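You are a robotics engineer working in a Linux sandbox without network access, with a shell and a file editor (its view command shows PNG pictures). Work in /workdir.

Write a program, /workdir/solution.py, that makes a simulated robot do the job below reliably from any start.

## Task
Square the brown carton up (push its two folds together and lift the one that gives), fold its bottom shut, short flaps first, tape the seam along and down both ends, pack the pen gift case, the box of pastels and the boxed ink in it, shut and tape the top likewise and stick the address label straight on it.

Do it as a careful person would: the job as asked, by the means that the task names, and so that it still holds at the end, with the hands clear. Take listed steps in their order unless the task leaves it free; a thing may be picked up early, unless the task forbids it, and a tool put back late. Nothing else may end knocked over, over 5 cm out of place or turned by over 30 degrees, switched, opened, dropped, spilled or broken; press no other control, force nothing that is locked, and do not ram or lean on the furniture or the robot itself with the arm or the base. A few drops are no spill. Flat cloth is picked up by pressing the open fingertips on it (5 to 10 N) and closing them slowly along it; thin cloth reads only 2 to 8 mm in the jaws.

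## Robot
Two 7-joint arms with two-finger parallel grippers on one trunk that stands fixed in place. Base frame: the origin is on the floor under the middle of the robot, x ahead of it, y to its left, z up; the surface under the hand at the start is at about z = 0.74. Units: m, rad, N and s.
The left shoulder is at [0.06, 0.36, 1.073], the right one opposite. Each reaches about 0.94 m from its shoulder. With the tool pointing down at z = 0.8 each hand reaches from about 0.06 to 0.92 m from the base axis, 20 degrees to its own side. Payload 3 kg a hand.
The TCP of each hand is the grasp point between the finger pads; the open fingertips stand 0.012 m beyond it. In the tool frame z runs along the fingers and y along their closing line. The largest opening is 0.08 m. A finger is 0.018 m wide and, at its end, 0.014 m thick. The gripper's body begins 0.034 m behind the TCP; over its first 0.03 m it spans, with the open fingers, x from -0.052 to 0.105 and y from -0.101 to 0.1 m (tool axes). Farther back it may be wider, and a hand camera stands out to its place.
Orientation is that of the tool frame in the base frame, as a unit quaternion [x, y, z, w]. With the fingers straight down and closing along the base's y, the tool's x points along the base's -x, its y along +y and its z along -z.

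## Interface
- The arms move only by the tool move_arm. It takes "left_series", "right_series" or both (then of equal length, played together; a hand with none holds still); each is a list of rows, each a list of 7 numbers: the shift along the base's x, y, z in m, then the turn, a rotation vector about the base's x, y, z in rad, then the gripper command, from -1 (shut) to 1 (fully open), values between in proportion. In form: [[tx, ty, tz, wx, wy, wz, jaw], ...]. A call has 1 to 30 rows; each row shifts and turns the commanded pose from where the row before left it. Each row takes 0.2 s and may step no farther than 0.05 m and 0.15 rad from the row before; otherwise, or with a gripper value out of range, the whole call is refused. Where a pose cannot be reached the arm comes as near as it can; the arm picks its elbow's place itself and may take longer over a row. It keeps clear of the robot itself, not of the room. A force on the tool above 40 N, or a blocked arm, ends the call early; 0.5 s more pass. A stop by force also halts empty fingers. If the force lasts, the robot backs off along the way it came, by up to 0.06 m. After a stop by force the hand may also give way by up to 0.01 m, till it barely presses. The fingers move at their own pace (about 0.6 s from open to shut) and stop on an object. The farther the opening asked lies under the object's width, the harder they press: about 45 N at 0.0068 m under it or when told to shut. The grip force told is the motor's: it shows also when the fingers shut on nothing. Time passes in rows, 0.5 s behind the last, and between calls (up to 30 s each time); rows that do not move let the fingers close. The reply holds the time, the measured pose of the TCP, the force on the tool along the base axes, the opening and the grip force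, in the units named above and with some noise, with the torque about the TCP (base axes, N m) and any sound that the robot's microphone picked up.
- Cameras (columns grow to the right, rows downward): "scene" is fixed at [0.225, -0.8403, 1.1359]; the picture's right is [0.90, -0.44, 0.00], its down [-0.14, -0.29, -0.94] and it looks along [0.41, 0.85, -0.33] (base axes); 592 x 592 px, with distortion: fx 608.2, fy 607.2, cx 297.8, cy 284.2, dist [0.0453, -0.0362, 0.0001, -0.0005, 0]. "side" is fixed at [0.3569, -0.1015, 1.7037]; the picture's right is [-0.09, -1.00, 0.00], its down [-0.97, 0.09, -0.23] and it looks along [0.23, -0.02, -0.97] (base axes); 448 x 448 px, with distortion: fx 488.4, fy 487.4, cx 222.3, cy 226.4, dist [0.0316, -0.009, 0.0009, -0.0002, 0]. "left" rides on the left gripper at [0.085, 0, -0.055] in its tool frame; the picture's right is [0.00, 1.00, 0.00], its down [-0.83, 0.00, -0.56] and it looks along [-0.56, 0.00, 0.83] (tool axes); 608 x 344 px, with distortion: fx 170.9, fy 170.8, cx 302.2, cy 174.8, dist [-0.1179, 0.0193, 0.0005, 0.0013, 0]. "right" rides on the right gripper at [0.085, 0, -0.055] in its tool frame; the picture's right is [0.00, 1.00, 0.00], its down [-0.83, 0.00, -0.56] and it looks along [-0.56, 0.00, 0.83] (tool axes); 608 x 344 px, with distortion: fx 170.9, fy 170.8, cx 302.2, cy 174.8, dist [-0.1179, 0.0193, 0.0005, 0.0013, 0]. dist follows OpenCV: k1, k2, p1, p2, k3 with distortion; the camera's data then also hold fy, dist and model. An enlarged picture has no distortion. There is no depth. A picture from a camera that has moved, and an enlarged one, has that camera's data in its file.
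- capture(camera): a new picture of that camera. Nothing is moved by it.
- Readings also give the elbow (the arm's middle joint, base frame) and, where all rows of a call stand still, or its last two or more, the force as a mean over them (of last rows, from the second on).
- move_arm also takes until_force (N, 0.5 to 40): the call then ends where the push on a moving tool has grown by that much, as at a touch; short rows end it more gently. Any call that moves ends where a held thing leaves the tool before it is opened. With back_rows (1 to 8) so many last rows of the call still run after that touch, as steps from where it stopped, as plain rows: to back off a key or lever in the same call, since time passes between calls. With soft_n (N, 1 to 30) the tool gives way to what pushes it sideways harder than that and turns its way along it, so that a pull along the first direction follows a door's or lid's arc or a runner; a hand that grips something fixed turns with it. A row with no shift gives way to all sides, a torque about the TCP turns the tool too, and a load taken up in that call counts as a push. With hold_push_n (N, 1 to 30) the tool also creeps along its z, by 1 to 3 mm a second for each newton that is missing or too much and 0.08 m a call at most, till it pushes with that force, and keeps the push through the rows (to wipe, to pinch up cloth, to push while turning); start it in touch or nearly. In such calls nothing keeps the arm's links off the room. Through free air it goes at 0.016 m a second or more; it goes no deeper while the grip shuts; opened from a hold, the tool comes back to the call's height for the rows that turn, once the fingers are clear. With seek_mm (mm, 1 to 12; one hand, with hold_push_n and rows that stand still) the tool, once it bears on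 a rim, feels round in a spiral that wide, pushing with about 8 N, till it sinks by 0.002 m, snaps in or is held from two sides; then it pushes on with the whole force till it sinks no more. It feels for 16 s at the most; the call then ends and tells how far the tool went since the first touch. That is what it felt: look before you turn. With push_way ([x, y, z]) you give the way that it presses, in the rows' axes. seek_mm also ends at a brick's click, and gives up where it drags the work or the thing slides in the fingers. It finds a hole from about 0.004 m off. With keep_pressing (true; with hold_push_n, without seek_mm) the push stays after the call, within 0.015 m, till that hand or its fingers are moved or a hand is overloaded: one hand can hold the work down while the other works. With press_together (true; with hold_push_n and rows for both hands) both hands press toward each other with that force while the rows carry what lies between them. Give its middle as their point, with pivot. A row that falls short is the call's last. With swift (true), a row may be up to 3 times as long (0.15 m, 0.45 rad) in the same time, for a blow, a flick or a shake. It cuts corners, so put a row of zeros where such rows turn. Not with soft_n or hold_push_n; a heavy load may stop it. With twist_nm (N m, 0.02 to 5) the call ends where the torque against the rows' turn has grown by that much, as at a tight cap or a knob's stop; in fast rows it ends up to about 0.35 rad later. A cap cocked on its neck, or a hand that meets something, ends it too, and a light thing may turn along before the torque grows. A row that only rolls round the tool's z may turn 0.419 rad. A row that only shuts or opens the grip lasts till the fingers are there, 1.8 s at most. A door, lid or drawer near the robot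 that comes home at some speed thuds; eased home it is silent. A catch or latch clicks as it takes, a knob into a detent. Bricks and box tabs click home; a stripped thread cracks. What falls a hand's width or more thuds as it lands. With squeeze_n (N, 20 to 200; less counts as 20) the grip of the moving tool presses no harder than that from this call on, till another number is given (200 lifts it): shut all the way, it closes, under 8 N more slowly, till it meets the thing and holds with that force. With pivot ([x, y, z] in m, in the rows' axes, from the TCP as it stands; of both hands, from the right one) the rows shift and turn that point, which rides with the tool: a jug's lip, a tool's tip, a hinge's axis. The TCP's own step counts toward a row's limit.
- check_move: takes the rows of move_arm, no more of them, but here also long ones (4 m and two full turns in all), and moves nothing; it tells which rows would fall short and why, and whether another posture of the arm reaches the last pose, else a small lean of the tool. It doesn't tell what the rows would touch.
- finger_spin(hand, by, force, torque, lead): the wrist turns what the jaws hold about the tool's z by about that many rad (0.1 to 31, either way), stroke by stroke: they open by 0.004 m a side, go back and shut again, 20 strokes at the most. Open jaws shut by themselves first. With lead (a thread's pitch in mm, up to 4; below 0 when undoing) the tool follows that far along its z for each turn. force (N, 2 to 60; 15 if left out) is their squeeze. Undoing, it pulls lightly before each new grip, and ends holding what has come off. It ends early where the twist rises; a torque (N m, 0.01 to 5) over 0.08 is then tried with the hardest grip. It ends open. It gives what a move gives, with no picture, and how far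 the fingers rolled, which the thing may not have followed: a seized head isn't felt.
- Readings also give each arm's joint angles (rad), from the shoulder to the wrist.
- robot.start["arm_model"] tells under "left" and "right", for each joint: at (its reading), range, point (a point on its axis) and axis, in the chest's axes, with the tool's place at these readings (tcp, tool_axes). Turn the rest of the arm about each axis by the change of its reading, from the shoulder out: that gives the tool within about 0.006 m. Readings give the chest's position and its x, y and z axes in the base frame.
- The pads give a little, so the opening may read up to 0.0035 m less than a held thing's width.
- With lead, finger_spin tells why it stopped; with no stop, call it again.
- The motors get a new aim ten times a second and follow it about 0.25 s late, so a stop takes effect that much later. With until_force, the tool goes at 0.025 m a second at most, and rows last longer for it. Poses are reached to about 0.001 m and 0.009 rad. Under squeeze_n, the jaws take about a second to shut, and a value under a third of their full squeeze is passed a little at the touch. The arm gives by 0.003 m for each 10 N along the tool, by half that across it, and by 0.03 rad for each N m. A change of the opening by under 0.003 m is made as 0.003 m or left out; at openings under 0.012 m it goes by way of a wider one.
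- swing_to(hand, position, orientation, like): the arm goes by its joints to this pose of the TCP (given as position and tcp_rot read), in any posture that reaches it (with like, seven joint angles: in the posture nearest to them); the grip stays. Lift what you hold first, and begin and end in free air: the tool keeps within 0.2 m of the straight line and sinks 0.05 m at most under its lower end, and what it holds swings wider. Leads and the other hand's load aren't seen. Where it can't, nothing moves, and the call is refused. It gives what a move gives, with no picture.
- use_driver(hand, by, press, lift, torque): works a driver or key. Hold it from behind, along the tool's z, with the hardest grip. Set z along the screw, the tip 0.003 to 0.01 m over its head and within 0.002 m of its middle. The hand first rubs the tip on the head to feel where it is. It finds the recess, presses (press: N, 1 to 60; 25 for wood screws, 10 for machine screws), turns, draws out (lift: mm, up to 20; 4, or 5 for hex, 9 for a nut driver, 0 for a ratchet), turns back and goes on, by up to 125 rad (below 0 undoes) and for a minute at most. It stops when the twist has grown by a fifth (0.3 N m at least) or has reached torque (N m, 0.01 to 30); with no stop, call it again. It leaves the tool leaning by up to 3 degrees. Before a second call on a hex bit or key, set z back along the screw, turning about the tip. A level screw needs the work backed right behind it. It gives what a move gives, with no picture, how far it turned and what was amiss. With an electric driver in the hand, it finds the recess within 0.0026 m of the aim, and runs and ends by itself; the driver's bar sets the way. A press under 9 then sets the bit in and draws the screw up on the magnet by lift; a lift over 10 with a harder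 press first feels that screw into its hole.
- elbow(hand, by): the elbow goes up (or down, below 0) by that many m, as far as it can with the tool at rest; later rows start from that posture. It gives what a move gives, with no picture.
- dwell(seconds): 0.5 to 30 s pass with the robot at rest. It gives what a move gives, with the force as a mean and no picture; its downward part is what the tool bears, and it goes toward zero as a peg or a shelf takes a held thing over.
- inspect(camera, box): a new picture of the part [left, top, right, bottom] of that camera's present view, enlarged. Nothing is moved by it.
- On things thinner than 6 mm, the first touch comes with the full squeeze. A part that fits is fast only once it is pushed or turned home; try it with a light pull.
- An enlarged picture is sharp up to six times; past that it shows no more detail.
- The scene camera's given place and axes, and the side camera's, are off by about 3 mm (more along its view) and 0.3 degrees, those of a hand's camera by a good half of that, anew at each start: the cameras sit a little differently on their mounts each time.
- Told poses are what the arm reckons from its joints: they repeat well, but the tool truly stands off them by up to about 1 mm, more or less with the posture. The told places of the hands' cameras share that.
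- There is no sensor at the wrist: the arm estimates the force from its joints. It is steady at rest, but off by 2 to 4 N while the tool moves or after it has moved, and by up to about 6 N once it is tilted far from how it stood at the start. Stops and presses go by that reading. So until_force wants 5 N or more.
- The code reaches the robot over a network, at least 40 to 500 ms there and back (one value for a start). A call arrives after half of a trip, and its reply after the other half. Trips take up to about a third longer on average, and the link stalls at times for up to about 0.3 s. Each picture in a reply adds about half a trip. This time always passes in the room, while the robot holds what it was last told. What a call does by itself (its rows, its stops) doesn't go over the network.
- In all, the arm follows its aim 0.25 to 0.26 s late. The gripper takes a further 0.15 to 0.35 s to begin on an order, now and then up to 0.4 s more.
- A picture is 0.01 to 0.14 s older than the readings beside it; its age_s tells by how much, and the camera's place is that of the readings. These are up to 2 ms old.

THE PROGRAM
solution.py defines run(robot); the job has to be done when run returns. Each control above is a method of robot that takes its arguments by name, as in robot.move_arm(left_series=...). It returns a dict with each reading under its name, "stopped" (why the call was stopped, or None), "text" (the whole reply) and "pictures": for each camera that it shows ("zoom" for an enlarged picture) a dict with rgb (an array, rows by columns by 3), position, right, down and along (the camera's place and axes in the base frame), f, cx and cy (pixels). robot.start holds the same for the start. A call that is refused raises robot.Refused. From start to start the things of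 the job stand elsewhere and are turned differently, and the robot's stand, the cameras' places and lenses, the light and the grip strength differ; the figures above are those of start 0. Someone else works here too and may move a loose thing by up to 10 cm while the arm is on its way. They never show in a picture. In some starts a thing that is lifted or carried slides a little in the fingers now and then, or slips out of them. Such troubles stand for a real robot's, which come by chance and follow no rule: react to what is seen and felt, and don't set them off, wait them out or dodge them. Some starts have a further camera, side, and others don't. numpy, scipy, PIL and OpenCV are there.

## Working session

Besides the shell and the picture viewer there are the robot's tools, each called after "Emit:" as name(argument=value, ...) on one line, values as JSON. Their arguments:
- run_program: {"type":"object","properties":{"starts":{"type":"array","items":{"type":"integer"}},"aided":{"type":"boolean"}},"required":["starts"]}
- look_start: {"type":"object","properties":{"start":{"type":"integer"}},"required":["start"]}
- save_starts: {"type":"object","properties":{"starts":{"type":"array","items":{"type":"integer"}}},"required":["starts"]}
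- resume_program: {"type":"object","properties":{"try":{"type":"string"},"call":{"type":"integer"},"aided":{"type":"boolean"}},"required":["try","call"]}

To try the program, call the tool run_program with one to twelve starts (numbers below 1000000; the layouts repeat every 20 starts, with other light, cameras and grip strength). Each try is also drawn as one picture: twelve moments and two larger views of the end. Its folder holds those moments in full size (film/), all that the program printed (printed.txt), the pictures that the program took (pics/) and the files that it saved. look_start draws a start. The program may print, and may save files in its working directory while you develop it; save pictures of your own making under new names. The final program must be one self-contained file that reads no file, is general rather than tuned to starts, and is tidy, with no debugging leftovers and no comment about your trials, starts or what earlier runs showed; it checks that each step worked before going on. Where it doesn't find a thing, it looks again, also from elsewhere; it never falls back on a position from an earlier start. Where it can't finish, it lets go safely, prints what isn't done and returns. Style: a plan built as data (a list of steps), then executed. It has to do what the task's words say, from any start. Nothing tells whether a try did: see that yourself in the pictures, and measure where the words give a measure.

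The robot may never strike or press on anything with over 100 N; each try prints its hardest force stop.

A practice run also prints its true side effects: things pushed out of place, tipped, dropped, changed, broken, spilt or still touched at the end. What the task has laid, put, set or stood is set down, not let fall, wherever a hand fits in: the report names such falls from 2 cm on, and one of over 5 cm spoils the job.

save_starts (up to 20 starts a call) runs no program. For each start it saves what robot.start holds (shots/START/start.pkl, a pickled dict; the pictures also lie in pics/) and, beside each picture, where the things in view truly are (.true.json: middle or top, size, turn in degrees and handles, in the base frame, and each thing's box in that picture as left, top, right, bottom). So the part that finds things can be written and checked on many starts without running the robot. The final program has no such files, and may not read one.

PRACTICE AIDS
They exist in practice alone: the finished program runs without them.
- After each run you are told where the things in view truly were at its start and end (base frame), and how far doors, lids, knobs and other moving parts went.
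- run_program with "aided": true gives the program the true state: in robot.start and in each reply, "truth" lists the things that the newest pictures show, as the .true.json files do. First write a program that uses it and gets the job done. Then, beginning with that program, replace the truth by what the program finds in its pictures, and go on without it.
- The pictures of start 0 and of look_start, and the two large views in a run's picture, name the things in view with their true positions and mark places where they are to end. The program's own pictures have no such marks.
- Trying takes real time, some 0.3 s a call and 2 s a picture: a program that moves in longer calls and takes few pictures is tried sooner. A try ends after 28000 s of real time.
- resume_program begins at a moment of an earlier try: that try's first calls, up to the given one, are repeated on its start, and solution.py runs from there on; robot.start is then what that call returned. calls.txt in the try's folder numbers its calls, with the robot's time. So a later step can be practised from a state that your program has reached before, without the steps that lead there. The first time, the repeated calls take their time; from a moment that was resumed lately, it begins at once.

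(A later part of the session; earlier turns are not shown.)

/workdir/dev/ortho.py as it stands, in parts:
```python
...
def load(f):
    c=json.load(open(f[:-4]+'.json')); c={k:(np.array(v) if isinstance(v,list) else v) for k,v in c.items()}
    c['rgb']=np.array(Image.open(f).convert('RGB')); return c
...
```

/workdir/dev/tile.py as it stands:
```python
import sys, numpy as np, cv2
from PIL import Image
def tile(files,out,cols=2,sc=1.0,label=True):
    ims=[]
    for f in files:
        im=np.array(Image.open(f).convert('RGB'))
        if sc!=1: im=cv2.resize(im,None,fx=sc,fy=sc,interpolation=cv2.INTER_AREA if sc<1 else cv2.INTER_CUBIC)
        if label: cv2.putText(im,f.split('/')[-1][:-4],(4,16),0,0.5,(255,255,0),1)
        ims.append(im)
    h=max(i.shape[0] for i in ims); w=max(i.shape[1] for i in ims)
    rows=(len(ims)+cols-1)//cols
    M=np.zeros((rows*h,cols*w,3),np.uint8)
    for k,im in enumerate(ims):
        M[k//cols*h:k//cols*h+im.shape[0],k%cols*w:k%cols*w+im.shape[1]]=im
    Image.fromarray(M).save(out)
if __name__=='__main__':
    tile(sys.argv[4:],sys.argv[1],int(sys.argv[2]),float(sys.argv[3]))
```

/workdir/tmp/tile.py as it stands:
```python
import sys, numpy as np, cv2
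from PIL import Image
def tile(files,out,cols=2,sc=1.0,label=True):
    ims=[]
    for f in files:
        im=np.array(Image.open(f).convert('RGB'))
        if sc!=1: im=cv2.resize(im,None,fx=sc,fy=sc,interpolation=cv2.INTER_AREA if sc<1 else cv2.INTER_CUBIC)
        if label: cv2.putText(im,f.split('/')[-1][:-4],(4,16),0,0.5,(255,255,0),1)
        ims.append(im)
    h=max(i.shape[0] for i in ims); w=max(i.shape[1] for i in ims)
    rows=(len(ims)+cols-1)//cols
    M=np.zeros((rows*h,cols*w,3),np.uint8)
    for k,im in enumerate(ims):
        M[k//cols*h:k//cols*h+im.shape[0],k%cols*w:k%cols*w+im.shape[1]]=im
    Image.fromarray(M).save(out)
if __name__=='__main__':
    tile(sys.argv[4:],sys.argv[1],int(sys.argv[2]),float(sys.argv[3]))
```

```bash
cd /workdir; cat dev/lib.py
```

```text
import numpy as np, json, time, cv2
from PIL import Image
from scipy.spatial.transform import Rotation as Rot
from ortho import project, ortho
np.set_printoptions(precision=4,suppress=True,linewidth=200)
rad=np.radians; deg=np.degrees
X,Y,Z=np.eye(3)
def rv(axis,a): return Rot.from_rotvec(np.asarray(axis,float)/np.linalg.norm(axis)*rad(a)).as_matrix()
DOWN=np.diag([-1.,1,-1])
def tool(z,x):
    z=np.asarray(z,float); z=z/np.linalg.norm(z); x=np.asarray(x,float); x=x-z*(x@z); x/=np.linalg.norm(x)
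    return np.stack([x,np.cross(z,x),z],1)
def down(yaw): return rv(Z,yaw)@DOWN
def V(*a): return np.array(a,float)
def jaw(w): return float(np.clip(w/0.04-1,-1,1))
class Abort(Exception): pass
class Bot:
    def __init__(s,robot):
        s.r=robot; s.log=open('log.txt','w'); s.n=0; s.last=robot.start; s.truth={}
        s.note(robot.start)
        if 'left_position' not in robot.start: s.note(robot.dwell(seconds=0.5))
        s.cmd={h:s.pose(h) for h in ('left','right')}
        s.w={h:(s.last[h+'_opening'] if s.last[h+'_grasp_force']<5 else 0.0) for h in ('left','right')}
    def p(s,*a): print(*a,file=s.log,flush=True)
    def note(s,r):
        if 'left_position' in r: s.last=r
        s.fresh=set()
        for t in r.get('truth') or []: s.truth[t['name'].replace('brown carton ','')]=t; s.fresh.add(t['name'].replace('brown carton ',''))
        return r
    def pose(s,h): return np.array(s.last[h+'_position']), Rot.from_quat(s.last[h+'_tcp_rot']).as_matrix()
    def force(s,h): return np.array(s.last[h+'_contact_force'])
    def go(s,left=None,right=None,v=0.03,w=0.12,tag='',sync=False,**kw):
        """left/right: list of (p,R,width); None keeps the value"""
        ways={h:(x if isinstance(x,list) else [x]) for h,x in (('left',left),('right',right)) if x is not None}
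        for h in ways:
            if sync: s.cmd[h]=s.pose(h)
        cur={h:s.cmd[h]+(s.w[h],) for h in ways}; rows={h:[] for h in ways}; poses={h:[] for h in ways}
        for i in range(max(len(x) for x in ways.values())):
            seg={}; n=1
            for h,x in ways.items():
                g=x[min(i,len(x)-1)]; g=tuple(g)+(None,)*(3-len(g)); g=tuple(c if a is None else a for a,c in zip(g,cur[h]))
                d=np.asarray(g[0])-cur[h][0]; a=Rot.from_matrix(g[1]@cur[h][1].T).as_rotvec()
                n=max(n,int(np.ceil(np.linalg.norm(d)/v-1e-6)),int(np.ceil(np.linalg.norm(a)/w-1e-6))); seg[h]=(d,a,g)
            for h,(d,a,g) in seg.items():
                for k in range(1,n+1):
                    rows[h].append([*map(float,d/n),*map(float,a/n),jaw(g[2])])
                    poses[h].append((cur[h][0]+d*k/n,Rot.from_rotvec(a*k/n).as_matrix()@cur[h][1],g[2]))
                cur[h]=(np.asarray(g[0],float),g[1],g[2])
        N=len(next(iter(rows.values())))
        for i in range(0,N,30):
            r=s.note(s.r.move_arm(**{h+'_series':x[i:i+30] for h,x in rows.items()},**kw))
            for h in ways:
                g=poses[h][min(i+29,N-1)]; s.cmd[h]=g[:2]; s.w[h]=g[2]
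            if r['stopped'] or 'hold_push_n' in kw or 'soft_n' in kw:
                for h in ways: s.cmd[h]=s.pose(h)
            if r['stopped']: break
        s.show(tag,ways)
        if r['stopped'] and 'limit' in r['stopped']: raise Abort
        return r
    def show(s,tag,hands=('left','right')):
        r=s.last; o=f"[{r['time_s']:.0f}] {tag}"
        for h in hands:
            p,R=s.pose(h); e=p-s.cmd[h][0]; ea=deg(Rot.from_matrix(R@s.cmd[h][1].T).magnitude())
            I=lambda a:','.join(str(int(round(x))) for x in a); o+=f" |{h[0].upper()} {I(p*1000)} e{I(e*1000)} {ea:.0f}d F{I(s.force(h))}"+(f" o{r[h+'_opening']*1000:.1f}/{r[h+'_grasp_force']:.0f}" if r[h+'_grasp_force']>4 else '')
        if r['stopped']: o+=' STOP '+str(r['stopped']).replace('the force on the tool','F').replace('stopped in ','')[:48]
        for k in r:
            if 'sound' in k or 'hear' in k: o+=f' {k}:{r[k]}'
        s.p(o)
    def grip(s,h,w,n=4,**kw):
        r=s.note(s.r.move_arm(**{h+'_series':[[0,0,0,0,0,0,jaw(w)]]*n},**kw)); s.w[h]=w; s.show('grip',[h]); return r
    def wait(s,t=0.5): s.note(s.r.dwell(seconds=t))
    def snap(s,name,cam='scene',at=None,size=0.5):
        if at is None:
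            r=s.note(s.r.capture(camera=cam)); p=r['pictures'][cam]
        else:
            c=s.cam(cam); uv,z=project(c,at); h=size*c['f']/z/2; H,W=c['rgb'].shape[:2]; h=min(h,min(H,W)/2-1)
            u=np.clip(uv[0],h,W-h); v=np.clip(uv[1],h,H-h)
            r=s.note(s.r.inspect(camera=cam,box=[int(u-h),int(v-h),int(u+h),int(v+h)])); p=r['pictures']['zoom']
        s.n+=1; f=f's{s.n:02d}_{name}'; Image.fromarray(p['rgb']).save(f+'.png')
        json.dump({k:(v.tolist() if hasattr(v,'tolist') else v) for k,v in p.items() if k!='rgb'},open(f+'.json','w'))
        return p
    def cam(s,cam):
        if not hasattr(s,'cams'): s.cams=dict(s.r.start.get('pictures') or {})
        if cam not in s.cams or cam in('left','right'): s.cams[cam]=s.note(s.r.capture(camera=cam))['pictures'][cam]
        return s.cams[cam]
    def carton(s,tag=''):
        T=s.truth; c=T.get('brown carton'); o=f'   carton {tag}: '
        if c: o+=f"{c['centre']} yaw {c['yaw']} tilt {c['tilt']}{'' if 'brown carton' in s.fresh else '(old)'} |"
        for n in sorted(T):
            if 'now' in T[n] and n in s.fresh and (abs(T[n]['now'])>1.5 or 'wall' in n) and n not in('back wall',): o+=' '+''.join(w[0] for w in n.split()).upper()+f"={T[n]['now']:.0f}"
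        s.p(o)
def Gf(gx,gy): gx=np.array(gx,float); gy=np.array(gy,float); return np.stack([gx,gy,np.cross(gx,gy)],1)
ROLLER=V(0.234,-0.037,0)
def gun_true(b):
    g=b.truth['blue tape gun']; return V(*g['handles'][0]), g
```

```bash
cd /workdir; cat dev/st.py
```

```text
from lib import *
from scipy.optimize import least_squares
TZ=0.74; TB=0.0032
class Box:
    def __init__(s,M,R,th): s.M=M; s.R=R; s.th=th; s.a,s.b,s.c=R.T
    def __repr__(s): return f"M{s.M.round(3)} a{s.a.round(2)} b{s.b.round(2)} th{s.th:.1f}"
def boxfit(b):
    T={n:t for n,t in b.truth.items() if n in b.fresh}
    def model(x,R0):
        R=Rot.from_rotvec(x[3:6]).as_matrix()@R0; th=x[6]; e=V(np.cos(th),np.sin(th),0); n=V(np.sin(th),-np.cos(th),0); r=[]
        W={'front':(-0.07*e,-Y),'back':(0.07*e,Y),'left':(-0.105*X,-n),'right':(0.105*X,n)}
        for w,(p,o) in W.items():
            k='brown carton' if w=='front' else w+' wall'
            if k in T: r+=list(x[:3]+R@(p+o*0.0016)-T[k]['centre'])
            if k in T and 'now' in T[k]: r.append(0.1*(th-rad(T[k]['now'] if w!='back' else 180-T[k]['now'])))
            for end,sg in(('top',-1),('bottom',1)):
                k=f'{w} {end} flap'
                if k in T:
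                    f=rad(T[k]['now']); h=0.048 if w in('front','back') else 0.0445
                    r+=list(x[:3]+R@(p+o*0.0016+Z*sg*h)-T[k]['pivot'])
                    r+=list(0.5*(x[:3]+R@(p+o*0.0016+Z*sg*h+0.035*(Z*sg*np.cos(f)-o*np.sin(f)))-T[k]['centre']))
        return np.array(r+[1e-6*x[6]]*7)
    best=None
    for R0 in Rot.create_group('O').as_matrix():
        o=least_squares(model,[.5,-.3,.8,0,0,0,1.5],args=(R0,),max_nfev=30)
        if 0<o.x[6]<3.14 and(best is None or o.cost<best[0]): best=(o.cost,o.x,R0)
        if best and best[0]<2e-5: break
    c,x,R0=best; B=Box(x[:3],Rot.from_rotvec(x[3:6]).as_matrix()@R0,deg(x[6])); b.p('   box',B,f'{c:.0e}'); return B
def at(p,R,q,w=None): return (np.asarray(p)-R@V(*q),R,w)
def flat(b):
    c=b.truth['brown carton']; a=rad(c['yaw']); u=V(np.cos(a),np.sin(a),0); A=V(*c['centre'])-0.105*u; A[2]=TZ; return A,u,np.cross(Z,u)
def drag(b,A1,yaw):
    A,u,v=flat(b); u1=V(np.cos(rad(yaw)),np.sin(rad(yaw)),0)
    P=A+0.175*u; P1=V(A1[0],A1[1],TZ)+0.175*u1; R=tool(-Z,-v); R1=tool(-Z,-np.cross(Z,u1))
    b.go(right=[(P+0.12*Z,R,0.08),(P+0.03*Z,)],tag='over')
    b.go(right=(P+0.01*Z,),v=0.004,until_force=7,tag='touch'); z=b.cmd['right'][0][2]-0.001
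    P[2]=P1[2]=z
    b.go(right=[(P,),((P+P1)/2,Rot.from_matrix([R,R1]).mean().as_matrix())],v=0.006,w=0.04,tag='drag'); b.carton()
    b.go(right=(P1,R1),v=0.006,w=0.04,tag='drag')
    b.go(right=(P1+0.1*Z,),tag='up'); b.carton()
def snap_open(b):
    A,u,v=flat(b)
    RL=rv(v,-9)@tool(-Z,-u); RR=rv(v,-10)@tool(-Z,u); tip=(0,0,0.012)
    pL=at(A-0.016*u+0.004*Z,RL,tip)[0]; pR=at(A+0.366*u+0.0035*Z,RR,tip)[0]
    b.go(left=(pL+V(0,0,.12),RL,0.05),right=(pR+V(0,0,.12),RR,0.05))
    b.go(left=(pL+0.002*Z,),right=(pR,),v=0.02)
    b.go(left=(pL-0.01*Z,),v=0.002,until_force=6)
    b.go(left=(b.cmd['left'][0]+0.014*u,),right=(pR-0.014*u,),v=0.003,tag='in')
    p0=b.cmd['right'][0].copy(); arc=lambda th:p0+0.14*((np.cos(rad(th))-1)*u+(np.sin(rad(th))-np.sin(rad(2)))*Z)
    b.go(right=(arc(12),),v=0.002,tag='up'); b.carton()
    b.go(left=(b.cmd['left'][0]-0.005*u,),right=(arc(12)+0.005*u,),v=0.003,tag='ease'); b.carton()
    b.go(right=[(arc(t)+0.005*u,) for t in(18,24,30,35)],v=0.008,tag='arc'); b.carton()
    b.go(right=[(arc(t)+0.009*u,) for t in(28,22,15)]+[(arc(15)+0.03*u,)],v=0.008,tag='rel'); b.carton()
def overbend(b,thmax=147):
    A,u,v=flat(b); th0=11
    q=(-0.0105,0,-0.018); lean=lambda t:np.interp(t,[40,85],[10,35]); RR=lambda l:rv(v,-l)@tool(-Z,u)
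    Cf=lambda uA,th:A+(uA+0.21+0.14*np.cos(rad(th)))*u+(2*TB+0.14*np.sin(rad(th)))*Z
    def corner(uA,th,du=0,dz=0): return at(Cf(uA,th)+du*u+dz*Z,RR(lean(th)),q)
    b.go(right=[corner(0,th0,0.02,0.01),corner(0,th0,0.008)],v=0.01,tag='seat')
    b.go(right=corner(0,th0,-0.02),v=0.003,until_force=7,tag='seat'); b.carton()
    d=(b.cmd['right'][0]-corner(0,th0)[0])@u; b.p('d',d); A=A+d*u
    pL,RL=b.cmd['left']; LQ=(-0.008,0,0.009); tipL=pL+RL@V(*LQ)
    b.go(right=corner(0,th0,-0.006),v=0.003,tag='load')
    sh=lambda t:np.interp(t,[44,64],[0,0.11])
    left=lambda t:at(tipL+sh(t)*u+np.interp(t,[32,44,60,76],[0,0.003,0.004,0.012])*Z,rv(v,-np.interp(t,[44,60,76],[9,14,34]))@tool(-Z,-u),LQ)
    for ths in((15,20,26,32),(38,44,50),(56,60,64,70),(76,81,86)):
        b.go(right=[corner(sh(t),t,-0.005) for t in ths],left=[left(t) for t in ths],v=0.01,tag=f'to{ths[-1]}'); b.carton()
    u0=sh(86); KQ=(-0.052,0,-0.05)
    k=b.cmd['right'][0]+b.cmd['right'][1]@V(*KQ)-Cf(u0,86); b.p('k',k@u,k[2])
    def cube(th,dz): return at(Cf(u0,th)+(k@u+0.003)*u+dz*Z,RR(np.interp(th,[104,135],[35,56])),KQ)
    b.go(right=cube(86,-0.005),v=0.003,tag='press'); b.carton()
    b.go(left=[(b.cmd['left'][0]-0.015*u+0.01*Z,),(b.cmd['left'][0]-0.04*u+0.12*Z,),(b.cmd['left'][0]-0.2*u+0.2*Z,)],v=0.02,tag='left off'); b.show('',['right']); b.carton()
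    for ths in((92,98,104),(110,116,122)):
        b.go(right=[cube(t,np.interp(t,[97,115],[-0.005,-0.001])) for t in ths],v=0.008,w=0.06,tag=f'to{ths[-1]}'); b.carton()
    stop(b,u)
def stop(b,u,hold=0):
    e=lambda t:0.14*(np.cos(rad(t))*u+np.sin(rad(t))*Z)
    p=b.cmd['right'][0]-e(125)
    b.go(right=[(p+e(t),) for t in(130,135,140,145)],v=0.003,until_force=10,tag='stop'); b.carton()
    if hold: b.wait(hold)
    p=b.cmd['right'][0]-e(135); b.p('cube z',(b.cmd['right'][0]+b.cmd['right'][1]@V(-0.052,0,-0.05))[2]-TZ-2*TB-0.099)
    for ths in((130,124,118),(112,106,100),(95,90)):
        b.go(right=[(p+e(t)-0.001*Z,) for t in ths],v=0.008,tag=f'back{ths[-1]}'); b.carton()
    b.go(right=(b.cmd['right'][0]+0.01*Z,),v=0.003,tag='lift'); b.carton()
    b.go(right=[(b.cmd['right'][0]+0.02*Z+0.01*u,),(b.cmd['right'][0]+0.08*Z+0.1*u,tool(-Z,u))],v=0.02,tag='off'); b.carton()
TQ=(-0.0075,0,0.0105)
def wallpose(P,n,d,t=40,w=0.05):
    R=tool(-(n*np.cos(rad(t))+d*np.sin(rad(t))),n*np.sin(rad(t))-d*np.cos(rad(t))); return at(P,R,TQ,w)
def gauge(b):
    B=boxfit(b); u=B.a*np.sign(-B.a[1]); M=B.M.copy(); M[2]=TZ
    if abs(B.th-90)>20: raise Abort
    def P(g,up=0): return dict(left=wallpose(M-(0.1082+g)*u+(0.13+up)*Z,-u,Z,45),right=wallpose(M+(0.1082+g)*u+(0.045+up)*Z,u,Z,45))
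    b.go(**P(0.05,0.12),tag='gauge'); b.go(**P(0.025),v=0.012); b.go(**P(0.0),v=0.003,tag='gauged'); b.carton()
    b.go(**P(0.02),v=0.01); b.go(**P(0.04,0.08)); b.carton()
def flip(b,phi,off,sgn=-1,pre=0.005,to=None):
    """quarter turn about the long axis; sgn -1: the near side goes up"""
    B=boxfit(b); u=B.a*np.sign(-B.a[1]); u[2]=0; u/=np.linalg.norm(u); v=np.cross(Z,u); M=B.M
    half=lambda w:max(abs(w@B.b)*0.0732,0)+(0.118 if w@B.c<0 or not b.shut else 0.052)*abs(w@B.c)
    d0=rv(u,-sgn*phi)@Z
    def P(g,ang=0,M1=M):
        Q=rv(u,sgn*ang); return {h:wallpose(M1+Q@(off[0]*v+off[1]*Z)+s*(0.1082+g)*u,s*u,Q@d0) for h,s in(('left',-1),('right',1))}
    b.go(**P(0.03,0,M+0.08*Z),tag='near'); b.go(**P(0.012),v=0.01)
    b.go(**P(-0.01),v=0.002,until_force=6,tag='clamp')
    g=np.mean([(b.cmd[h][0]-P(0)[h][0])@u*s for h,s in(('left',-1),('right',1))]); b.p('g',g); g-=pre
    b.go(**P(g),v=0.002,tag='hold'); b.carton()
    b.snap('clamp',at=M+0.05*Z,size=0.6)
    def lift(ang):
        Q=rv(u,sgn*ang); dn=Q.T@(-Z); return V(M[0],M[1],TZ+half(dn))
    b.go(**P(g,0,M+0.02*Z),v=0.005,tag='lift'); boxfit(b)
    if to is not None:
        M=V(to[0],to[1],M[2]); b.go(**P(g,0,M+0.02*Z),v=0.01,tag='shift'); boxfit(b)
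    for a0 in(0,30,60):
        ways=[P(g,a,lift(a)+0.015*Z) for a in np.arange(5,31,5)+a0]
        b.go(left=[x['left'] for x in ways],right=[x['right'] for x in ways],v=0.02,w=0.11,tag='turn'); B1=boxfit(b)
        if abs(B1.M[2]-lift(a0+30)[2]-0.015)>0.02: raise Abort
    b.go(**P(g,90,lift(90)+0.0005*Z),v=0.004,tag='down'); b.carton()
    b.snap('down',at=M+0.05*Z,size=0.6)
    b.go(**P(0.02,90,lift(90)),v=0.005,tag='open'); b.go(**P(0.05,90,lift(90)+0.1*Z),tag='up'); b.carton(); boxfit(b)

def guard(f):
    def run(robot):
        b=Bot(robot); b.cam('scene'); b.shut=False
        try: f(b)
        except Exception as e: b.p('ABORT',__import__('traceback').format_exc()[-500:] if not isinstance(e,Abort) else ''); b.snap('abort',at=V(0.5,-0.3,0.85),size=0.7)
    return run
def wp(P,n,d,t,w=0.05):
    """tips on a wall with outward normal n, the hand raised by t toward d, camera on the d side"""
    c,s=np.cos(rad(t)),np.sin(rad(t)); R=tool(-(n*c+d*s),-n*s+d*c); return at(P,R,(0.008,0,0.0115),w)
def flip2(b,off,roll0,shut=0,sgn=-1,N=7,to=None,t=0,w=0.025):
    """off: clamp axis (v,z) from the middle; roll0: camera's angle from up, + toward far"""
    B=boxfit(b); u=B.a*np.sign(-B.a[1]); u[2]=0; u/=np.linalg.norm(u); v=np.cross(Z,u); M=B.M
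    half=lambda w:abs(w@B.b)*0.0732+(0.118 if w@B.c<0 or not shut else 0.052)*abs(w@B.c)
    d0=rv(u,-roll0)@Z
    def P(gl,gr,ang=0,M1=M):
        Q=rv(u,sgn*ang); A=M1+Q@(off[0]*v+off[1]*Z)
        return dict(left=wallpose(A-(0.1082+gl)*u,-u,Z,42,0.0),right=at(A+(0.1082+gr)*u,tool(-u,Q@d0),(0,0,0.012),w))
    b.go(**P(0.03,0.03,0,M+0.12*Z),tag='near'); b.go(**P(0.012,0.012),v=0.015)
    b.go(**P(-0.01,-0.01),v=0.002,until_force=6,tag='clamp')
    gl,gr=[(b.cmd[h][0]-P(0,0)[h][0])@u*s for h,s in(('left',-1),('right',1))]; b.p('g',gl,gr); gl-=0.00045*N; gr-=0.00045*N
    b.go(**P(gl,gr),v=0.002,tag='hold')
    lift=lambda ang:V(M[0],M[1],TZ+half(rv(u,sgn*ang).T@(-Z)))
    b.go(**P(gl,gr,0,M+0.02*Z),v=0.005,tag='lift'); b.cam('left'); boxfit(b)
    if to is not None:
        M=V(to[0],to[1],M[2]); b.go(**P(gl,gr,0,M+0.02*Z),v=0.01,tag='shift')
    for a0 in(0,45):
        ways=[P(gl,gr,a,lift(a)+0.02*Z) for a in np.arange(5,46,5)+a0]
        b.go(left=[x['left'] for x in ways],right=[x['right'] for x in ways],v=0.02,w=0.11,tag='turn'); b.snap('turn',at=M+0.05*Z,size=0.6); B1=boxfit(b)
        if abs(B1.M[2]-lift(a0+45)[2]-0.02)>0.02: raise Abort
    b.go(**P(gl,gr,90,lift(90)),v=0.004,tag='down')
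    b.go(**P(0.02,0.02,90,lift(90)),v=0.005,tag='open'); b.go(**P(0.05,0.05,90,lift(90)+0.15*Z),tag='up'); b.snap('down',at=M+0.05*Z,size=0.6); boxfit(b)
from arm import Arm, arms
ARMS=arms(15)
def swing(b,h,pose,seed):
    p,R=pose[:2]; q,e,m=ARMS[h].ik(p,R,seed); b.p('swing',h,q.round(2),f'{e:.3f} {m:.2f}')
    b.note(b.r.swing_to(hand=h,position=[float(x) for x in p],orientation=[float(x) for x in Rot.from_matrix(R).as_quat()],like=[float(x) for x in q]))
    b.cmd[h]=b.pose(h); b.p('   got',np.round(b.last[h+'_joint angles'],2),b.last['stopped'])
def joints(b): b.p('   q',*[np.round(b.last[h+'_joint angles'],2) for h in('left','right')])
QL=V(0.69,0.81,0.1,1.92,2.27,1.24,0.27); QR=V(-0.3,0.4,-0.5,2.2,1.2,1.7,0.3)
def flip3(b,off,roll0,shut=0,sgn=-1,N=6,to=None,t=0,w=0.03,enter=False):
    B=boxfit(b); u=B.a*np.sign(-B.a[1]); u[2]=0; u/=np.linalg.norm(u); v=np.cross(Z,u); M=B.M
    half=lambda w:abs(w@B.b)*0.0732+(0.118 if w@B.c<0 or not shut else 0.052)*abs(w@B.c)
    d0=rv(u,-roll0)@Z
    def P(g,ang=0,M1=M):
        Q=rv(u,sgn*ang); A=M1+Q@(off[0]*v+off[1]*Z)
        return {h:wp(A+s*(0.1082+g)*u,s*u,Q@d0,t,w) for h,s in(('left',-1),('right',1))}
    if enter:
        top=P(0.04,0,V(M[0],M[1],0.98)); swing(b,'left',top['left'],QL); swing(b,'right',top['right'],QR)
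    b.go(**P(0.03,0,M+0.12*Z),tag='near'); b.go(**P(0.012),v=0.015); joints(b)
    b.go(**P(-0.01),v=0.002,until_force=6,tag='clamp')
    g=np.mean([(b.cmd[h][0]-P(0)[h][0])@u*s for h,s in(('left',-1),('right',1))]); b.p('g',g); g-=0.00045*N
    b.go(**P(g),v=0.002,tag='hold')
    lift=lambda ang:V(M[0],M[1],TZ+half(rv(u,sgn*ang).T@(-Z)))
    b.go(**P(g,0,M+0.02*Z),v=0.005,tag='lift'); b.cam('left'); boxfit(b)
    if to is not None:
        M=V(to[0],to[1],M[2]); b.go(**P(g,0,M+0.02*Z),v=0.01,tag='shift')
    for a0 in(0,45):
        ways=[P(g,a,lift(a)+0.02*Z) for a in np.arange(5,46,5)+a0]
        b.go(left=[x['left'] for x in ways],right=[x['right'] for x in ways],v=0.02,w=0.11,tag='turn'); b.snap('turn',at=M+0.05*Z,size=0.6); B1=boxfit(b)
        if abs(B1.M[2]-lift(a0+45)[2]-0.02)>0.02: raise Abort
    b.go(**P(g,90,lift(90)),v=0.004,tag='down'); joints(b)
    b.go(**P(0.02,90,lift(90)),v=0.005,tag='open'); b.go(**P(0.05,90,lift(90)+0.15*Z),tag='up'); b.snap('down',at=M+0.05*Z,size=0.6); boxfit(b)
QDL=V(0.9,0.6,0,1.6,0,1.0,0.9); QDR=V(0,0,0,2.2,0,1.0,0)
def upframe(b):
    B=boxfit(b); u=B.a*np.sign(-B.a[1]); u[2]=0; u/=np.linalg.norm(u); return B.M,u,np.cross(Z,u)
def shortp(M,u,v,phi,r=None,dv=-0.035,up=0):
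    r=r or np.interp(phi,[0,90,135],[0.06,0.047,0.038]); c,s=np.cos(rad(phi)),np.sin(rad(phi)); out={}
    for h,sg in(('left',-1),('right',1)):
        P=M+sg*0.1066*u+0.0445*Z+r*(c*Z-sg*s*u)+0.0096*(sg*c*u+s*Z)+dv*v+up*Z
        out[h]=(P+sg*0.047*u+0.005*Z,tool(-Z,-v),0.08)
    return out
def both(ps): return {h:[p[h] for p in ps] for h in ps[0]}
def longp(M,u,v,phi,up=0,lam=25,du=0.055,r=0.055):
    c,s=np.cos(rad(phi)),np.sin(rad(phi)); out={}
    tau=np.interp(phi,[40,65],[18,0]); w=np.interp(phi,[35,60,90],[0.08,0.052,0.036])
    for h,sg in(('left',-1),('right',1)):
        P=M+sg*du*u+sg*(0.0716-r*s+0.0016*c)*v+(0.048+r*c+0.0016*s+up)*Z
        R=rv(u,-sg*tau)@rv(v,sg*lam)@tool(-Z,sg*u); y=np.sign(R[:,1]@v)*sg
        out[h]=at(P,R,(0,y*w/2,0.0115),w)
    return out
def longq(M,u,v,phi,up=0,du=0.04,lam=(20,25)):
    c,s=np.cos(rad(phi)),np.sin(rad(phi)); out={}; r=np.interp(phi,[0,90],[0.056,0.044])
    for h,sg,l in(('left',-1,lam[0]),('right',1,lam[1])):
        P=M+sg*du*u+sg*(0.0716-r*s+0.0076*c)*v+(0.048+r*c+0.0076*s+up)*Z
        out[h]=at(P,rv(u,-sg*l)@tool(-Z,sg*v),(-0.003,0,0.0055),0.08)
    return out
def holdp(M,u,v,phi,U=-0.06,up=0,lam=8,r=0.052):
    c,s=np.cos(rad(phi)),np.sin(rad(phi)); w=2*(0.0716-r*s+0.0016*c)
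    return at(M+U*u+(0.048+r*c+0.0016*s+up)*Z,rv(v,-lam)@tool(-Z,-u),(0,0,0.012),min(w,0.08))
def ingun(al,cam=1,gx=0.055,gz=0.003):
    """tool pose in the gun's frame; cam +1: camera toward the roll"""
    s,c=np.sin(rad(al)),np.cos(rad(al)); return V(gx,0,gz),tool(V(s,0,-c),cam*V(c,0,s))
def gunpose(r,T,psi,G):
    s,c=np.sin(rad(psi)),np.cos(rad(psi)); Rg=Gf(-(s*T+c*Z),-(c*T-s*Z)); return r+Rg@(G[0]-ROLLER),Rg@G[1]
def tapeway(C,T,top):
    P=lambda a,z:V(C[0],C[1],top)+a*T+z*Z
    return [(P(-0.12,-0.055),-50),(P(-0.12,0),-45),(P(-0.108,0.012),-25),(P(0,0.012),-20),(P(0.108,0.012),10),(P(0.12,0),40),(P(0.12,-0.055),55),(P(0.12,-0.055),30)]
def takegun(b,G):
    b.cam('right'); b.truth.setdefault('blue tape gun',__import__('lay').things(15)['blue tape gun']); o,g=gun_true(b); Rg=rv(Z,g['yaw']); p=o+Rg@G[0]; R=Rg@G[1]; b.p('gun',o,g['yaw'])
    b.go(right=[(b.cmd['right'][0]+0.03*Z-0.08*Y,),(p+0.2*Z,R,0.06),(p-0.06*R[:,2],)],tag='gun'); b.go(right=(p,),v=0.01); b.grip('right',0,n=6)
    b.go(right=(p+0.05*Z,),v=0.01); b.go(right=(p+0.25*Z,),tag='lifted'); joints(b)
def hops(b,h,pose,seed,zmin=0.95,step=1.3):
    a=ARMS[h]; q1,e,m=a.ik(*pose[:2],seed); q0=np.array(b.last[h+'_joint angles']); n=int(np.abs(q1-q0).max()/step)+1
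    for k in range(1,n):
        q=q0+(q1-q0)*k/n; p,R=a.fk(q)[:2]; p[2]=max(p[2],zmin); b.p('via',p.round(2)); swing(b,h,(p,R),q)
    swing(b,h,pose,q1)
```

```bash
cd /workdir; cat dev/see; cat dev/arm.py; cat dev/lay.py; ls runs/013_start13 runs/013_start13/pics | head -60; cat runs/038_start15/log.txt | tail -20; python -c "
import json;d=json.load(open('shots/15/pics/000_scene.true.json'))
for t in (d if isinstance(d,list) else d['things']): print({k:v for k,v in t.items() if k!='box'})" 2>&1 | cut -c1-330
```

```text
#!/bin/bash
# see [cols] [scale] [run]
R=${3:-$(ls -d /workdir/runs/* | tail -1)}
echo $R; cut -c1-260 $R/log.txt; grep -A12 Traceback $R/printed.txt
ls $R/s[0-9]*.png >/dev/null 2>&1 && python3 /workdir/dev/tile.py /workdir/tmp/v.png ${1:-4} ${2:-0.75} $R/s[0-9]*.png
import numpy as np, pickle
from scipy.spatial.transform import Rotation as Rot
def rod(a,t):
    K=np.array([[0,-a[2],a[1]],[a[2],0,-a[0]],[-a[1],a[0],0]]); return np.eye(3)+np.sin(t)*K+(1-np.cos(t))*K@K
class Arm:
    def __init__(s,m,chest):
        s.q0=np.array(m['at']); s.lim=np.array(m['range']); s.pt=np.array(m['point'])+chest; s.ax=np.array(m['axis']); s.ax/=np.linalg.norm(s.ax,axis=1)[:,None]
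        s.tcp=np.array(m['tcp'])+chest; s.R0=Rot.from_matrix(np.array(m['tool_axes']).T).as_matrix()
    def fk(s,q):
        R=np.eye(3); t=np.zeros(3); P=[];A=[]
        for i in range(7):
            P.append(R@s.pt[i]+t); A.append(R@s.ax[i]); Ri=rod(s.ax[i],q[i]-s.q0[i])
            t=R@(s.pt[i]-Ri@s.pt[i])+t; R=R@Ri
        return R@s.tcp+t,R@s.R0,np.array(P),np.array(A)
    def ik(s,p,R,q,n=60,rest=None):
        q=np.array(q,float); mid=s.lim.mean(1); half=(s.lim[:,1]-s.lim[:,0])/2
        for it in range(n):
            x,Rx,P,A=s.fk(q); e=np.r_[p-x,0.3*Rot.from_matrix(R@Rx.T).as_rotvec()]
            J=np.vstack([np.cross(A,x-P).T,0.3*A.T]); Jp=J.T@np.linalg.inv(J@J.T+1e-4*np.eye(6))
            u=(q-mid)/half; g=-0.6*u**7/half
            g[2]-=0.03*q[2]
            dq=Jp@e+(np.eye(7)-Jp@J)@g*(it<n-6); dq*=min(1,0.3/np.abs(dq).max())
            q=np.clip(q+dq,s.lim[:,0],s.lim[:,1])
            if np.abs(dq).max()<2e-3 and np.linalg.norm(e)<1e-3: break
        x,Rx,P,A=s.fk(q); err=np.linalg.norm(np.r_[p-x,0.3*Rot.from_matrix(R@Rx.T).as_rotvec()])
        return q,err,np.minimum(q-s.lim[:,0],s.lim[:,1]-q).min()
    def track(s,q,poses):
        out=[]
        for p,R in poses:
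            x,Rx,_,_=s.fk(q); a=Rot.from_matrix(R@Rx.T).as_rotvec(); n=int(max(np.linalg.norm(p-x)/0.06,np.linalg.norm(a)/0.25))+1
            worst=9
            for k in range(1,n+1):
                q,e,m=s.ik(x+(p-x)*k/n,Rot.from_rotvec(a*k/n).as_matrix()@Rx,q,25 if k<n else 60); worst=min(worst,m)
            out.append((q,e,worst))
        return out
def arms(start=0):
    d=pickle.load(open(f'/workdir/shots/{start}/start.pkl','rb'))
    return {h:Arm(d['arm_model'][h],np.array(d['chest position'])) for h in('left','right')}
import json,glob,numpy as np,cv2,sys
sys.path.insert(0,'/workdir/dev')
from ortho import load,project
def things(s):
    T={}
    for f in glob.glob(f'/workdir/shots/{s}/pics/*.true.json'):
        for t in json.load(open(f))['things']: T[t['name']]=t
    return T
if __name__=='__main__':
    tiles=[]
    res=0.004
    xs=np.arange(1.1,0.15,-res); ys=np.arange(0.55,-0.95,-res)
    Xg,Yg=np.meshgrid(xs,ys,indexing='ij'); P=np.stack([Xg,Yg,0*Xg+0.74],-1)
    for s in range(20):
        im=np.zeros(P.shape,'u1'); best=np.zeros(P.shape[:2])-9
        for n in('left','right'):
            c=load(f'/workdir/shots/{s}/pics/000_{n}.png'); uv,z=project(c,P); d=P-c['position']; r=np.hypot(d@c['right'],d@c['down'])/z
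            ok=(z>0)&(r<2.3)&(uv[...,0]>0)&(uv[...,0]<607)&(uv[...,1]>0)&(uv[...,1]<343); sc=np.where(ok,-np.linalg.norm(d,axis=-1),-9)
            w=cv2.remap(c['rgb'],uv[...,0].astype('f4'),uv[...,1].astype('f4'),cv2.INTER_LINEAR); m=sc>best; im[m]=w[m]; best[m]=sc[m]
        im=np.ascontiguousarray(im)
        px=lambda p:(int((0.55-p[1])/res),int((1.1-p[0])/res))
        for x in(0.3,0.5,0.7,0.9):
            for y in(-0.8,-0.6,-0.4,-0.2,0,0.2,0.4): cv2.circle(im,px((x,y)),2 if (x,y)!=(0.5,0) else 4,(255,255,0),-1)
        cv2.putText(im,str(s),(3,15),0,0.6,(255,255,255),2)
        tiles.append(im)
    out=np.vstack([np.hstack(tiles[i:i+4]) for i in range(0,20,4)]); cv2.imwrite('/workdir/tmp/v.png',out[...,::-1]); print(out.shape)
runs/013_start13:
calls.txt
film
film.png
log.txt
pics
printed.txt
s01_gun.json
s01_gun.png
s02_before.json
s02_before.png
s03_touch.json
s03_touch.png
s04_pulled.json
s04_pulled.png
s05_pulled.json
s05_pulled.png
solution.py

runs/013_start13/pics:
000_left.json
000_left.png
000_right.json
000_right.png
000_scene.json
000_scene.png
000_side.json
000_side.png
002_right.json
002_right.png
016_zoom.json
016_zoom.png
020_zoom.json
020_zoom.png
027_zoom.json
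027_zoom.png
028_left.json
028_left.png
[273]  |R 571,-619,772 e0,0,0 0d F1,0,2
[276] grip |R 571,-619,771 e0,0,-1 0d F1,1,2 o21.9/41
[278]  |R 570,-619,821 e-1,0,-1 0d F0,1,-6 o22.1/42
[280] lifted |R 570,-620,1022 e-1,-1,0 0d F-1,2,-6 o22.1/42
   q [ 0.79  0.69  0.25  1.5  -0.11  0.84 -0.52] [-2.07  0.76  1.57  2.31 -0.94  0.54 -3.09]
[285] pre |R 471,-675,1026 e13,6,0 18d F0,3,-6 o22.1/42
   q [ 0.79  0.69  0.25  1.5  -0.11  0.84 -0.52] [-2.14  1.11  1.35  2.   -2.85 -0.52 -3.66]
[286]  |R 473,-666,1017 e15,-50,77 19d F0,2,-6 o22.1/42
[290] touch |R 473,-641,1018 e15,-50,78 19d F-1,2,-6 o22.1/42
a -0.10999999999999995
[292] press |R 473,-639,1018 e15,-51,78 19d F-1,2,-6 o22.1/42
   carton : [0.387, -0.32, 0.859] yaw -89.0 tilt 90 | BBF=90 FBF=90 LBF=92 LW=89 RBF=92
[296] up |R 472,-639,1043 e15,-51,77 19d F1,2,-6 o22.1/42
[299] up |R 473,-639,1070 e15,-50,78 19d F0,2,-7 o22.1/42
   carton : [0.387, -0.32, 0.859] yaw -89.0 tilt 90 | BBF=90 FBF=90 LBF=92 LW=89 RBF=92
[309] corner |R 472,-576,1151 e15,-51,77 19d F0,1,-7 o22.1/42
[312] seam |R 473,-537,1151 e16,-51,78 19d F0,1,-5 o22.1/42
   carton : [0.387, -0.32, 0.859] yaw -89.0 tilt 90 | BBF=90 FBF=90 LBF=92 LW=89 RBF=92
   q [ 0.79  0.69  0.25  1.5  -0.11  0.84 -0.52] [-2.63  0.71  2.09  2.37 -2.79 -0.26 -3.59]
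[('blue tape gun', {'name': 'blue tape gun', 'centre': [0.476, -0.532, 1.109], 'size': [0.307, 0.125, 0.058], 'yaw': 80.0, 'tilt': 88, 'foot_top_z': [0.946, 1.273], 'handles': [[0.471, -0.567, 1.198]]})]
{'name': 'brown carton', 'centre': [0.477, -0.254, 0.742], 'size': [0.21, 0.096, 0.004], 'yaw': -92.0, 'tilt': 0, 'foot_top_z': [0.74, 0.743]}
{'name': 'pen gift case', 'centre': [0.391, 0.054, 0.753], 'size': [0.155, 0.042, 0.026], 'yaw': -81.0, 'tilt': 0, 'foot_top_z': [0.74, 0.766]}
{'name': 'brown carton inside', 'top': [0.435, -0.253, 0.813], 'size': [0.198, 0.128], 'yaw': -92.0}
{'name': 'box of pastels', 'centre': [0.493, 0.088, 0.752], 'size': [0.092, 0.052, 0.024], 'yaw': -50.0, 'tilt': 0, 'foot_top_z': [0.74, 0.764]}
{'name': 'boxed ink', 'centre': [0.499, -0.033, 0.766], 'size': [0.048, 0.048, 0.052], 'yaw': 167.0, 'tilt': 0, 'foot_top_z': [0.74, 0.792]}
{'name': 'address label', 'centre': [0.676, 0.021, 0.815], 'size': [0.076, 0.114, 0.0], 'yaw': -76.0, 'tilt': 0, 'foot_top_z': [0.814, 0.816]}
{'name': 'brown carton back top flap', 'centre': [0.555, -0.398, 0.751], 'handles': [[0.582, -0.399, 0.751]], 'moves': 'turns', 'axis': [0.04, 1.0, 0.0], 'pivot': [0.52, -0.396, 0.751], 'now': 0.0, 'shut_open': [90.0, 0.0]}
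{'name': 'brown carton right top flap', 'centre': [0.55, -0.432, 0.744], 'handles': [[0.577, -0.434, 0.744]], 'moves': 'turns', 'axis': [-0.04, -1.0, 0.03], 'pivot': [0.514, -0.431, 0.744], 'now': -0.0, 'shut_open': [90.0, 0.0]}
{'name': 'brown carton back wall', 'centre': [0.471, -0.394, 0.751], 'moves': 'turns', 'axis': [-1.0, 0.04, 0.0], 'pivot': [0.467, -0.499, 0.749], 'now': 178.0, 'shut_open': [90.0, 0.0]}
{'name': 'brown carton right wall', 'centre': [0.47, -0.429, 0.744], 'moves': 'turns', 'axis': [-1.0, 0.04, 0.0], 'pivot': [0.473, -0.359, 0.743], 'now': 2.0, 'shut_open': [90.0, 0.0]}
{'name': 'blue tape gun', 'centre': [0.609, -0.6, 0.769], 'size': [0.307, 0.125, 0.058], 'yaw': 2.0, 'tilt': 0, 'foot_top_z': [0.74, 0.798], 'handles': [[0.516, -0.621, 0.769]]}
{'name': 'label feeder', 'centre': [0.702, 0.027, 0.777], 'size': [0.12, 0.118, 0.075], 'yaw': -76.0, 'tilt': 0, 'foot_top_z': [0.74, 0.815]}
{'name': 'brown carton back bottom flap', 'centre': [0.388, -0.391, 0.751], 'handles': [[0.359, -0.424, 0.751]], 'moves': 'turns', 'axis': [-0.04, -1.0, 0.0], 'pivot': [0.423, -0.392, 0.751], 'now': 0.0, 'shut_open': [90.0, 0.0]}
{'name': 'brown carton right bottom flap', 'centre': [0.39, -0.426, 0.744], 'handles': [[0.364, -0.403, 0.743]], 'moves': 'turns', 'axis': [0.04, 1.0, -0.03], 'pivot': [0.426, -0.428, 0.744], 'now': -0.0, 'shut_open': [90.0, 0.0]}
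{'name': 'brown carton front top flap', 'centre': [0.561, -0.258, 0.742], 'handles': [[0.588, -0.259, 0.742]], 'moves': 'turns', 'axis': [-0.04, -1.0, 0.0], 'pivot': [0.525, -0.256, 0.742], 'now': 0.0, 'shut_open': [90.0, 0.0]}
{'name': 'carton leaflet', 'centre': [0.791, -0.285, 0.873], 'size': [0.42, 0.193, 0.265], 'yaw': -90.0, 'tilt': 0, 'foot_top_z': [0.74, 1.005]}
```

```bash
cd /workdir; python3 dev/tile.py tmp/v.png 3 0.8 runs/013_start13/s0[1-5]*.png; cat runs/013_start13/log.txt | cut -c1-200; cat runs/040_start15/log.txt | cut -c1-220; tail -12 runs/040_start15/calls.txt | cut -c1-200
```

```text
[3]  | L [ 0.45  -0.099  1.   ] e[ 0.1  0.7 -0.1] 0.1d F[-1.9  0.4  0.8] o40.1/0 | R [ 0.45 -0.6   0.98] e[-0.5 -0.1  0.2] 0.1d F[ 0.4 -0.3  0. ] o60.0/0
[6] at | R [ 0.519 -0.678  0.768] e[ 0.3  0.1 -0.7] 0.3d F[ 0.9 -1.5  1.7] o60.0/0
[8] grip | R [ 0.519 -0.678  0.768] e[ 0.2  0.4 -0.8] 0.3d F[-0.1 -1.7  1.5] o22.1/30
[-0.2, -0.38, -0.13]
[11] lift | R [ 0.518 -0.678  0.869] e[-0.1  0.3  0.1] 0.3d F[ 1.3 -0.4 -3.9] o22.1/30
[1.07, -0.59, -3.52] [-0.11, 0.21, -0.03] {'name': 'blue tape gun', 'centre': [0.553, -0.655, 0.869], 'size': [0.307, 0.125, 0.058], 'yaw': 7.0, 'tilt': 0, 'foot_top_z': [0.84, 0.899], 'handles': [[0.
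[18] up | R [ 0.677 -0.369  0.999] e[ 0.3  0.8 -0.2] 0.3d F[-1.8 -0.5 -4.6] o22.1/30
[-1.72, -0.13, -4.45] [-0.08, -0.22, -0.31] {'name': 'blue tape gun', 'centre': [0.694, -0.369, 0.962], 'size': [0.307, 0.125, 0.058], 'yaw': 150.0, 'tilt': 90, 'foot_top_z': [0.808, 1.116], 'handles'
[24]  | L [ 0.5   -0.27   0.775] e[ 0.5  0.3 -0.3] 0.3d F[-1.2  0.8  0.5] o40.1/0
[26] hold | L [ 0.501 -0.271  0.764] e[0. 0. 0.] 0.0d F[-1.9  1.2  2.9] o39.8/0 STOP row 8 (left hand): F changed by as much as was a
[28] near | R [ 0.677 -0.37   0.951] e[0.3 0.2 0.2] 0.0d F[-0.8 -0.5 -2.7] o22.1/30
[29] touch | R [ 0.677 -0.37   0.942] e[0. 0. 0.] 0.0d F[-1.  -0.3 -1.9] o22.1/29 STOP row 6 (right hand): F changed by as much as was 
[30] press | R [ 0.678 -0.369  0.942] e[0.4 0.3 2. ] 0.1d F[-0.3  0.   3.8] o22.1/30
[32] pull | R [ 0.658 -0.369  0.942] e[0.8 0.3 2. ] 0.2d F[-0.1  0.7  5.1] o22.1/30
[-0.28, -0.23, -0.26] [0.675, -0.369, 0.905]
[33] pull | R [ 0.637 -0.369  0.942] e[0.2 0.7 2. ] 0.2d F[0.1 0.5 5.1] o22.1/30
[-0.06, -0.17, -0.17] [0.654, -0.368, 0.906]
[34] pull | R [ 0.617 -0.37   0.942] e[0.2 0.1 2.1] 0.2d F[-0.2  1.5  5.4] o22.1/30
[-0.01, -0.02, -0.17] [0.634, -0.369, 0.906]
[36] pull | R [ 0.597 -0.369  0.942] e[0.1 0.5 2.1] 0.2d F[-0.3  0.7  5.2] o22.1/30
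[0.08, 0.03, -0.15] [0.614, -0.369, 0.906]
p_force: 29.6
right_joint angles: [-0.304, 0.616, -0.126, 1.92, 1.269, 1.857, 0.557]
right_elbow: [0.295, -0.4451, 1.2838]
right joints allow a turn about the tool's z of: [1.396, -4.189]
chest position: [0.0, -0.0, 1.073]
chest axes: [[1.0, 0.0, 0.0001], [0.0, 1.0, -0.0001], [-0.0001, 0.0001, 1.0]] dict_keys(['brown carton', 'pen gift case', 'inside', 'box of pastels', 'boxed ink', 'address label', 'label feeder', 'lef
[283]  |R 550,-660,1100 e0,0,0 0d F-1,1,-1 o0.0/32
via [ 0.44 -0.59  1.08]
swing right [-1.2  -0.08  0.42  2.14  0.54  1.57 -2.3 ] 0.000 0.89
   got [-1.31 -0.08  0.53  2.14  0.54  1.57 -2.31] None
swing right [-0.9  -0.05 -0.1   2.41  1.43  1.24 -1.37] 0.000 0.63
   got [-1.12 -0.05  0.1   2.41  1.44  1.25 -1.38] None
   q [ 0.79  0.69  0.25  1.49 -0.11  0.86 -0.52] [-1.12 -0.05  0.1   2.41  1.44  1.25 -1.38]
[291]  |R 460,-615,940 e1,1,0 0d F1,4,-2 o0.0/32
[296] touch |R 460,-590,940 e1,1,0 0d F1,2,-2 o0.0/33
a -0.11001100000000004
[297] press |R 460,-588,940 e1,0,0 0d F2,2,-2 o0.0/32
   carton : [0.387, -0.32, 0.859] yaw -89.0 tilt 90 | BBF=86 BTF=2 FBF=86 LBF=92 LW=89 RBF=92 RW=89
[301] up |R 460,-587,965 e1,1,0 0d F0,2,-2 o0.0/33
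[304] up |R 460,-587,993 e1,1,0 0d F2,1,-2 o0.0/32
   carton : [0.387, -0.32, 0.859] yaw -89.0 tilt 90 | BBF=86 BTF=2 FBF=86 LBF=92 LW=89 RBF=92 RW=89
[314] corner |R 459,-524,1073 e1,0,0 0d F0,1,-3 o0.0/32
[317] seam |R 459,-486,1074 e2,0,1 0d F0,1,-3 o0.0/32
   carton : [0.387, -0.32, 0.859] yaw -90.0 tilt 90 | BBF=86 FBF=86 LBF=92 LW=89 RBF=92 RW=89
   q [ 0.79  0.69  0.25  1.49 -0.11  0.86 -0.52] [-0.83 -0.68  0.41  2.86  1.81  0.76 -1.59]
[('blue tape gun', {'name': 'blue tape gun', 'centre': [0.592, -0.64, 0.786], 'size': [0.307, 0.125, 0.058], 'yaw': 17.0, 'tilt': 90, 'foot_top_z': [0.706, 0.865], 'handles': [[0.506, -0.667, 0.758]]})]
110 291.8 s inspect
111 295.6 s move_arm
112 296.7 s move_arm
113 298.6 s dwell
114 300.9 s move_arm
115 301.2 s inspect
116 303.9 s move_arm
117 304.3 s inspect
118 311.5 s move_arm
119 314.4 s move_arm
120 317.3 s move_arm
121 317.6 s inspect
```

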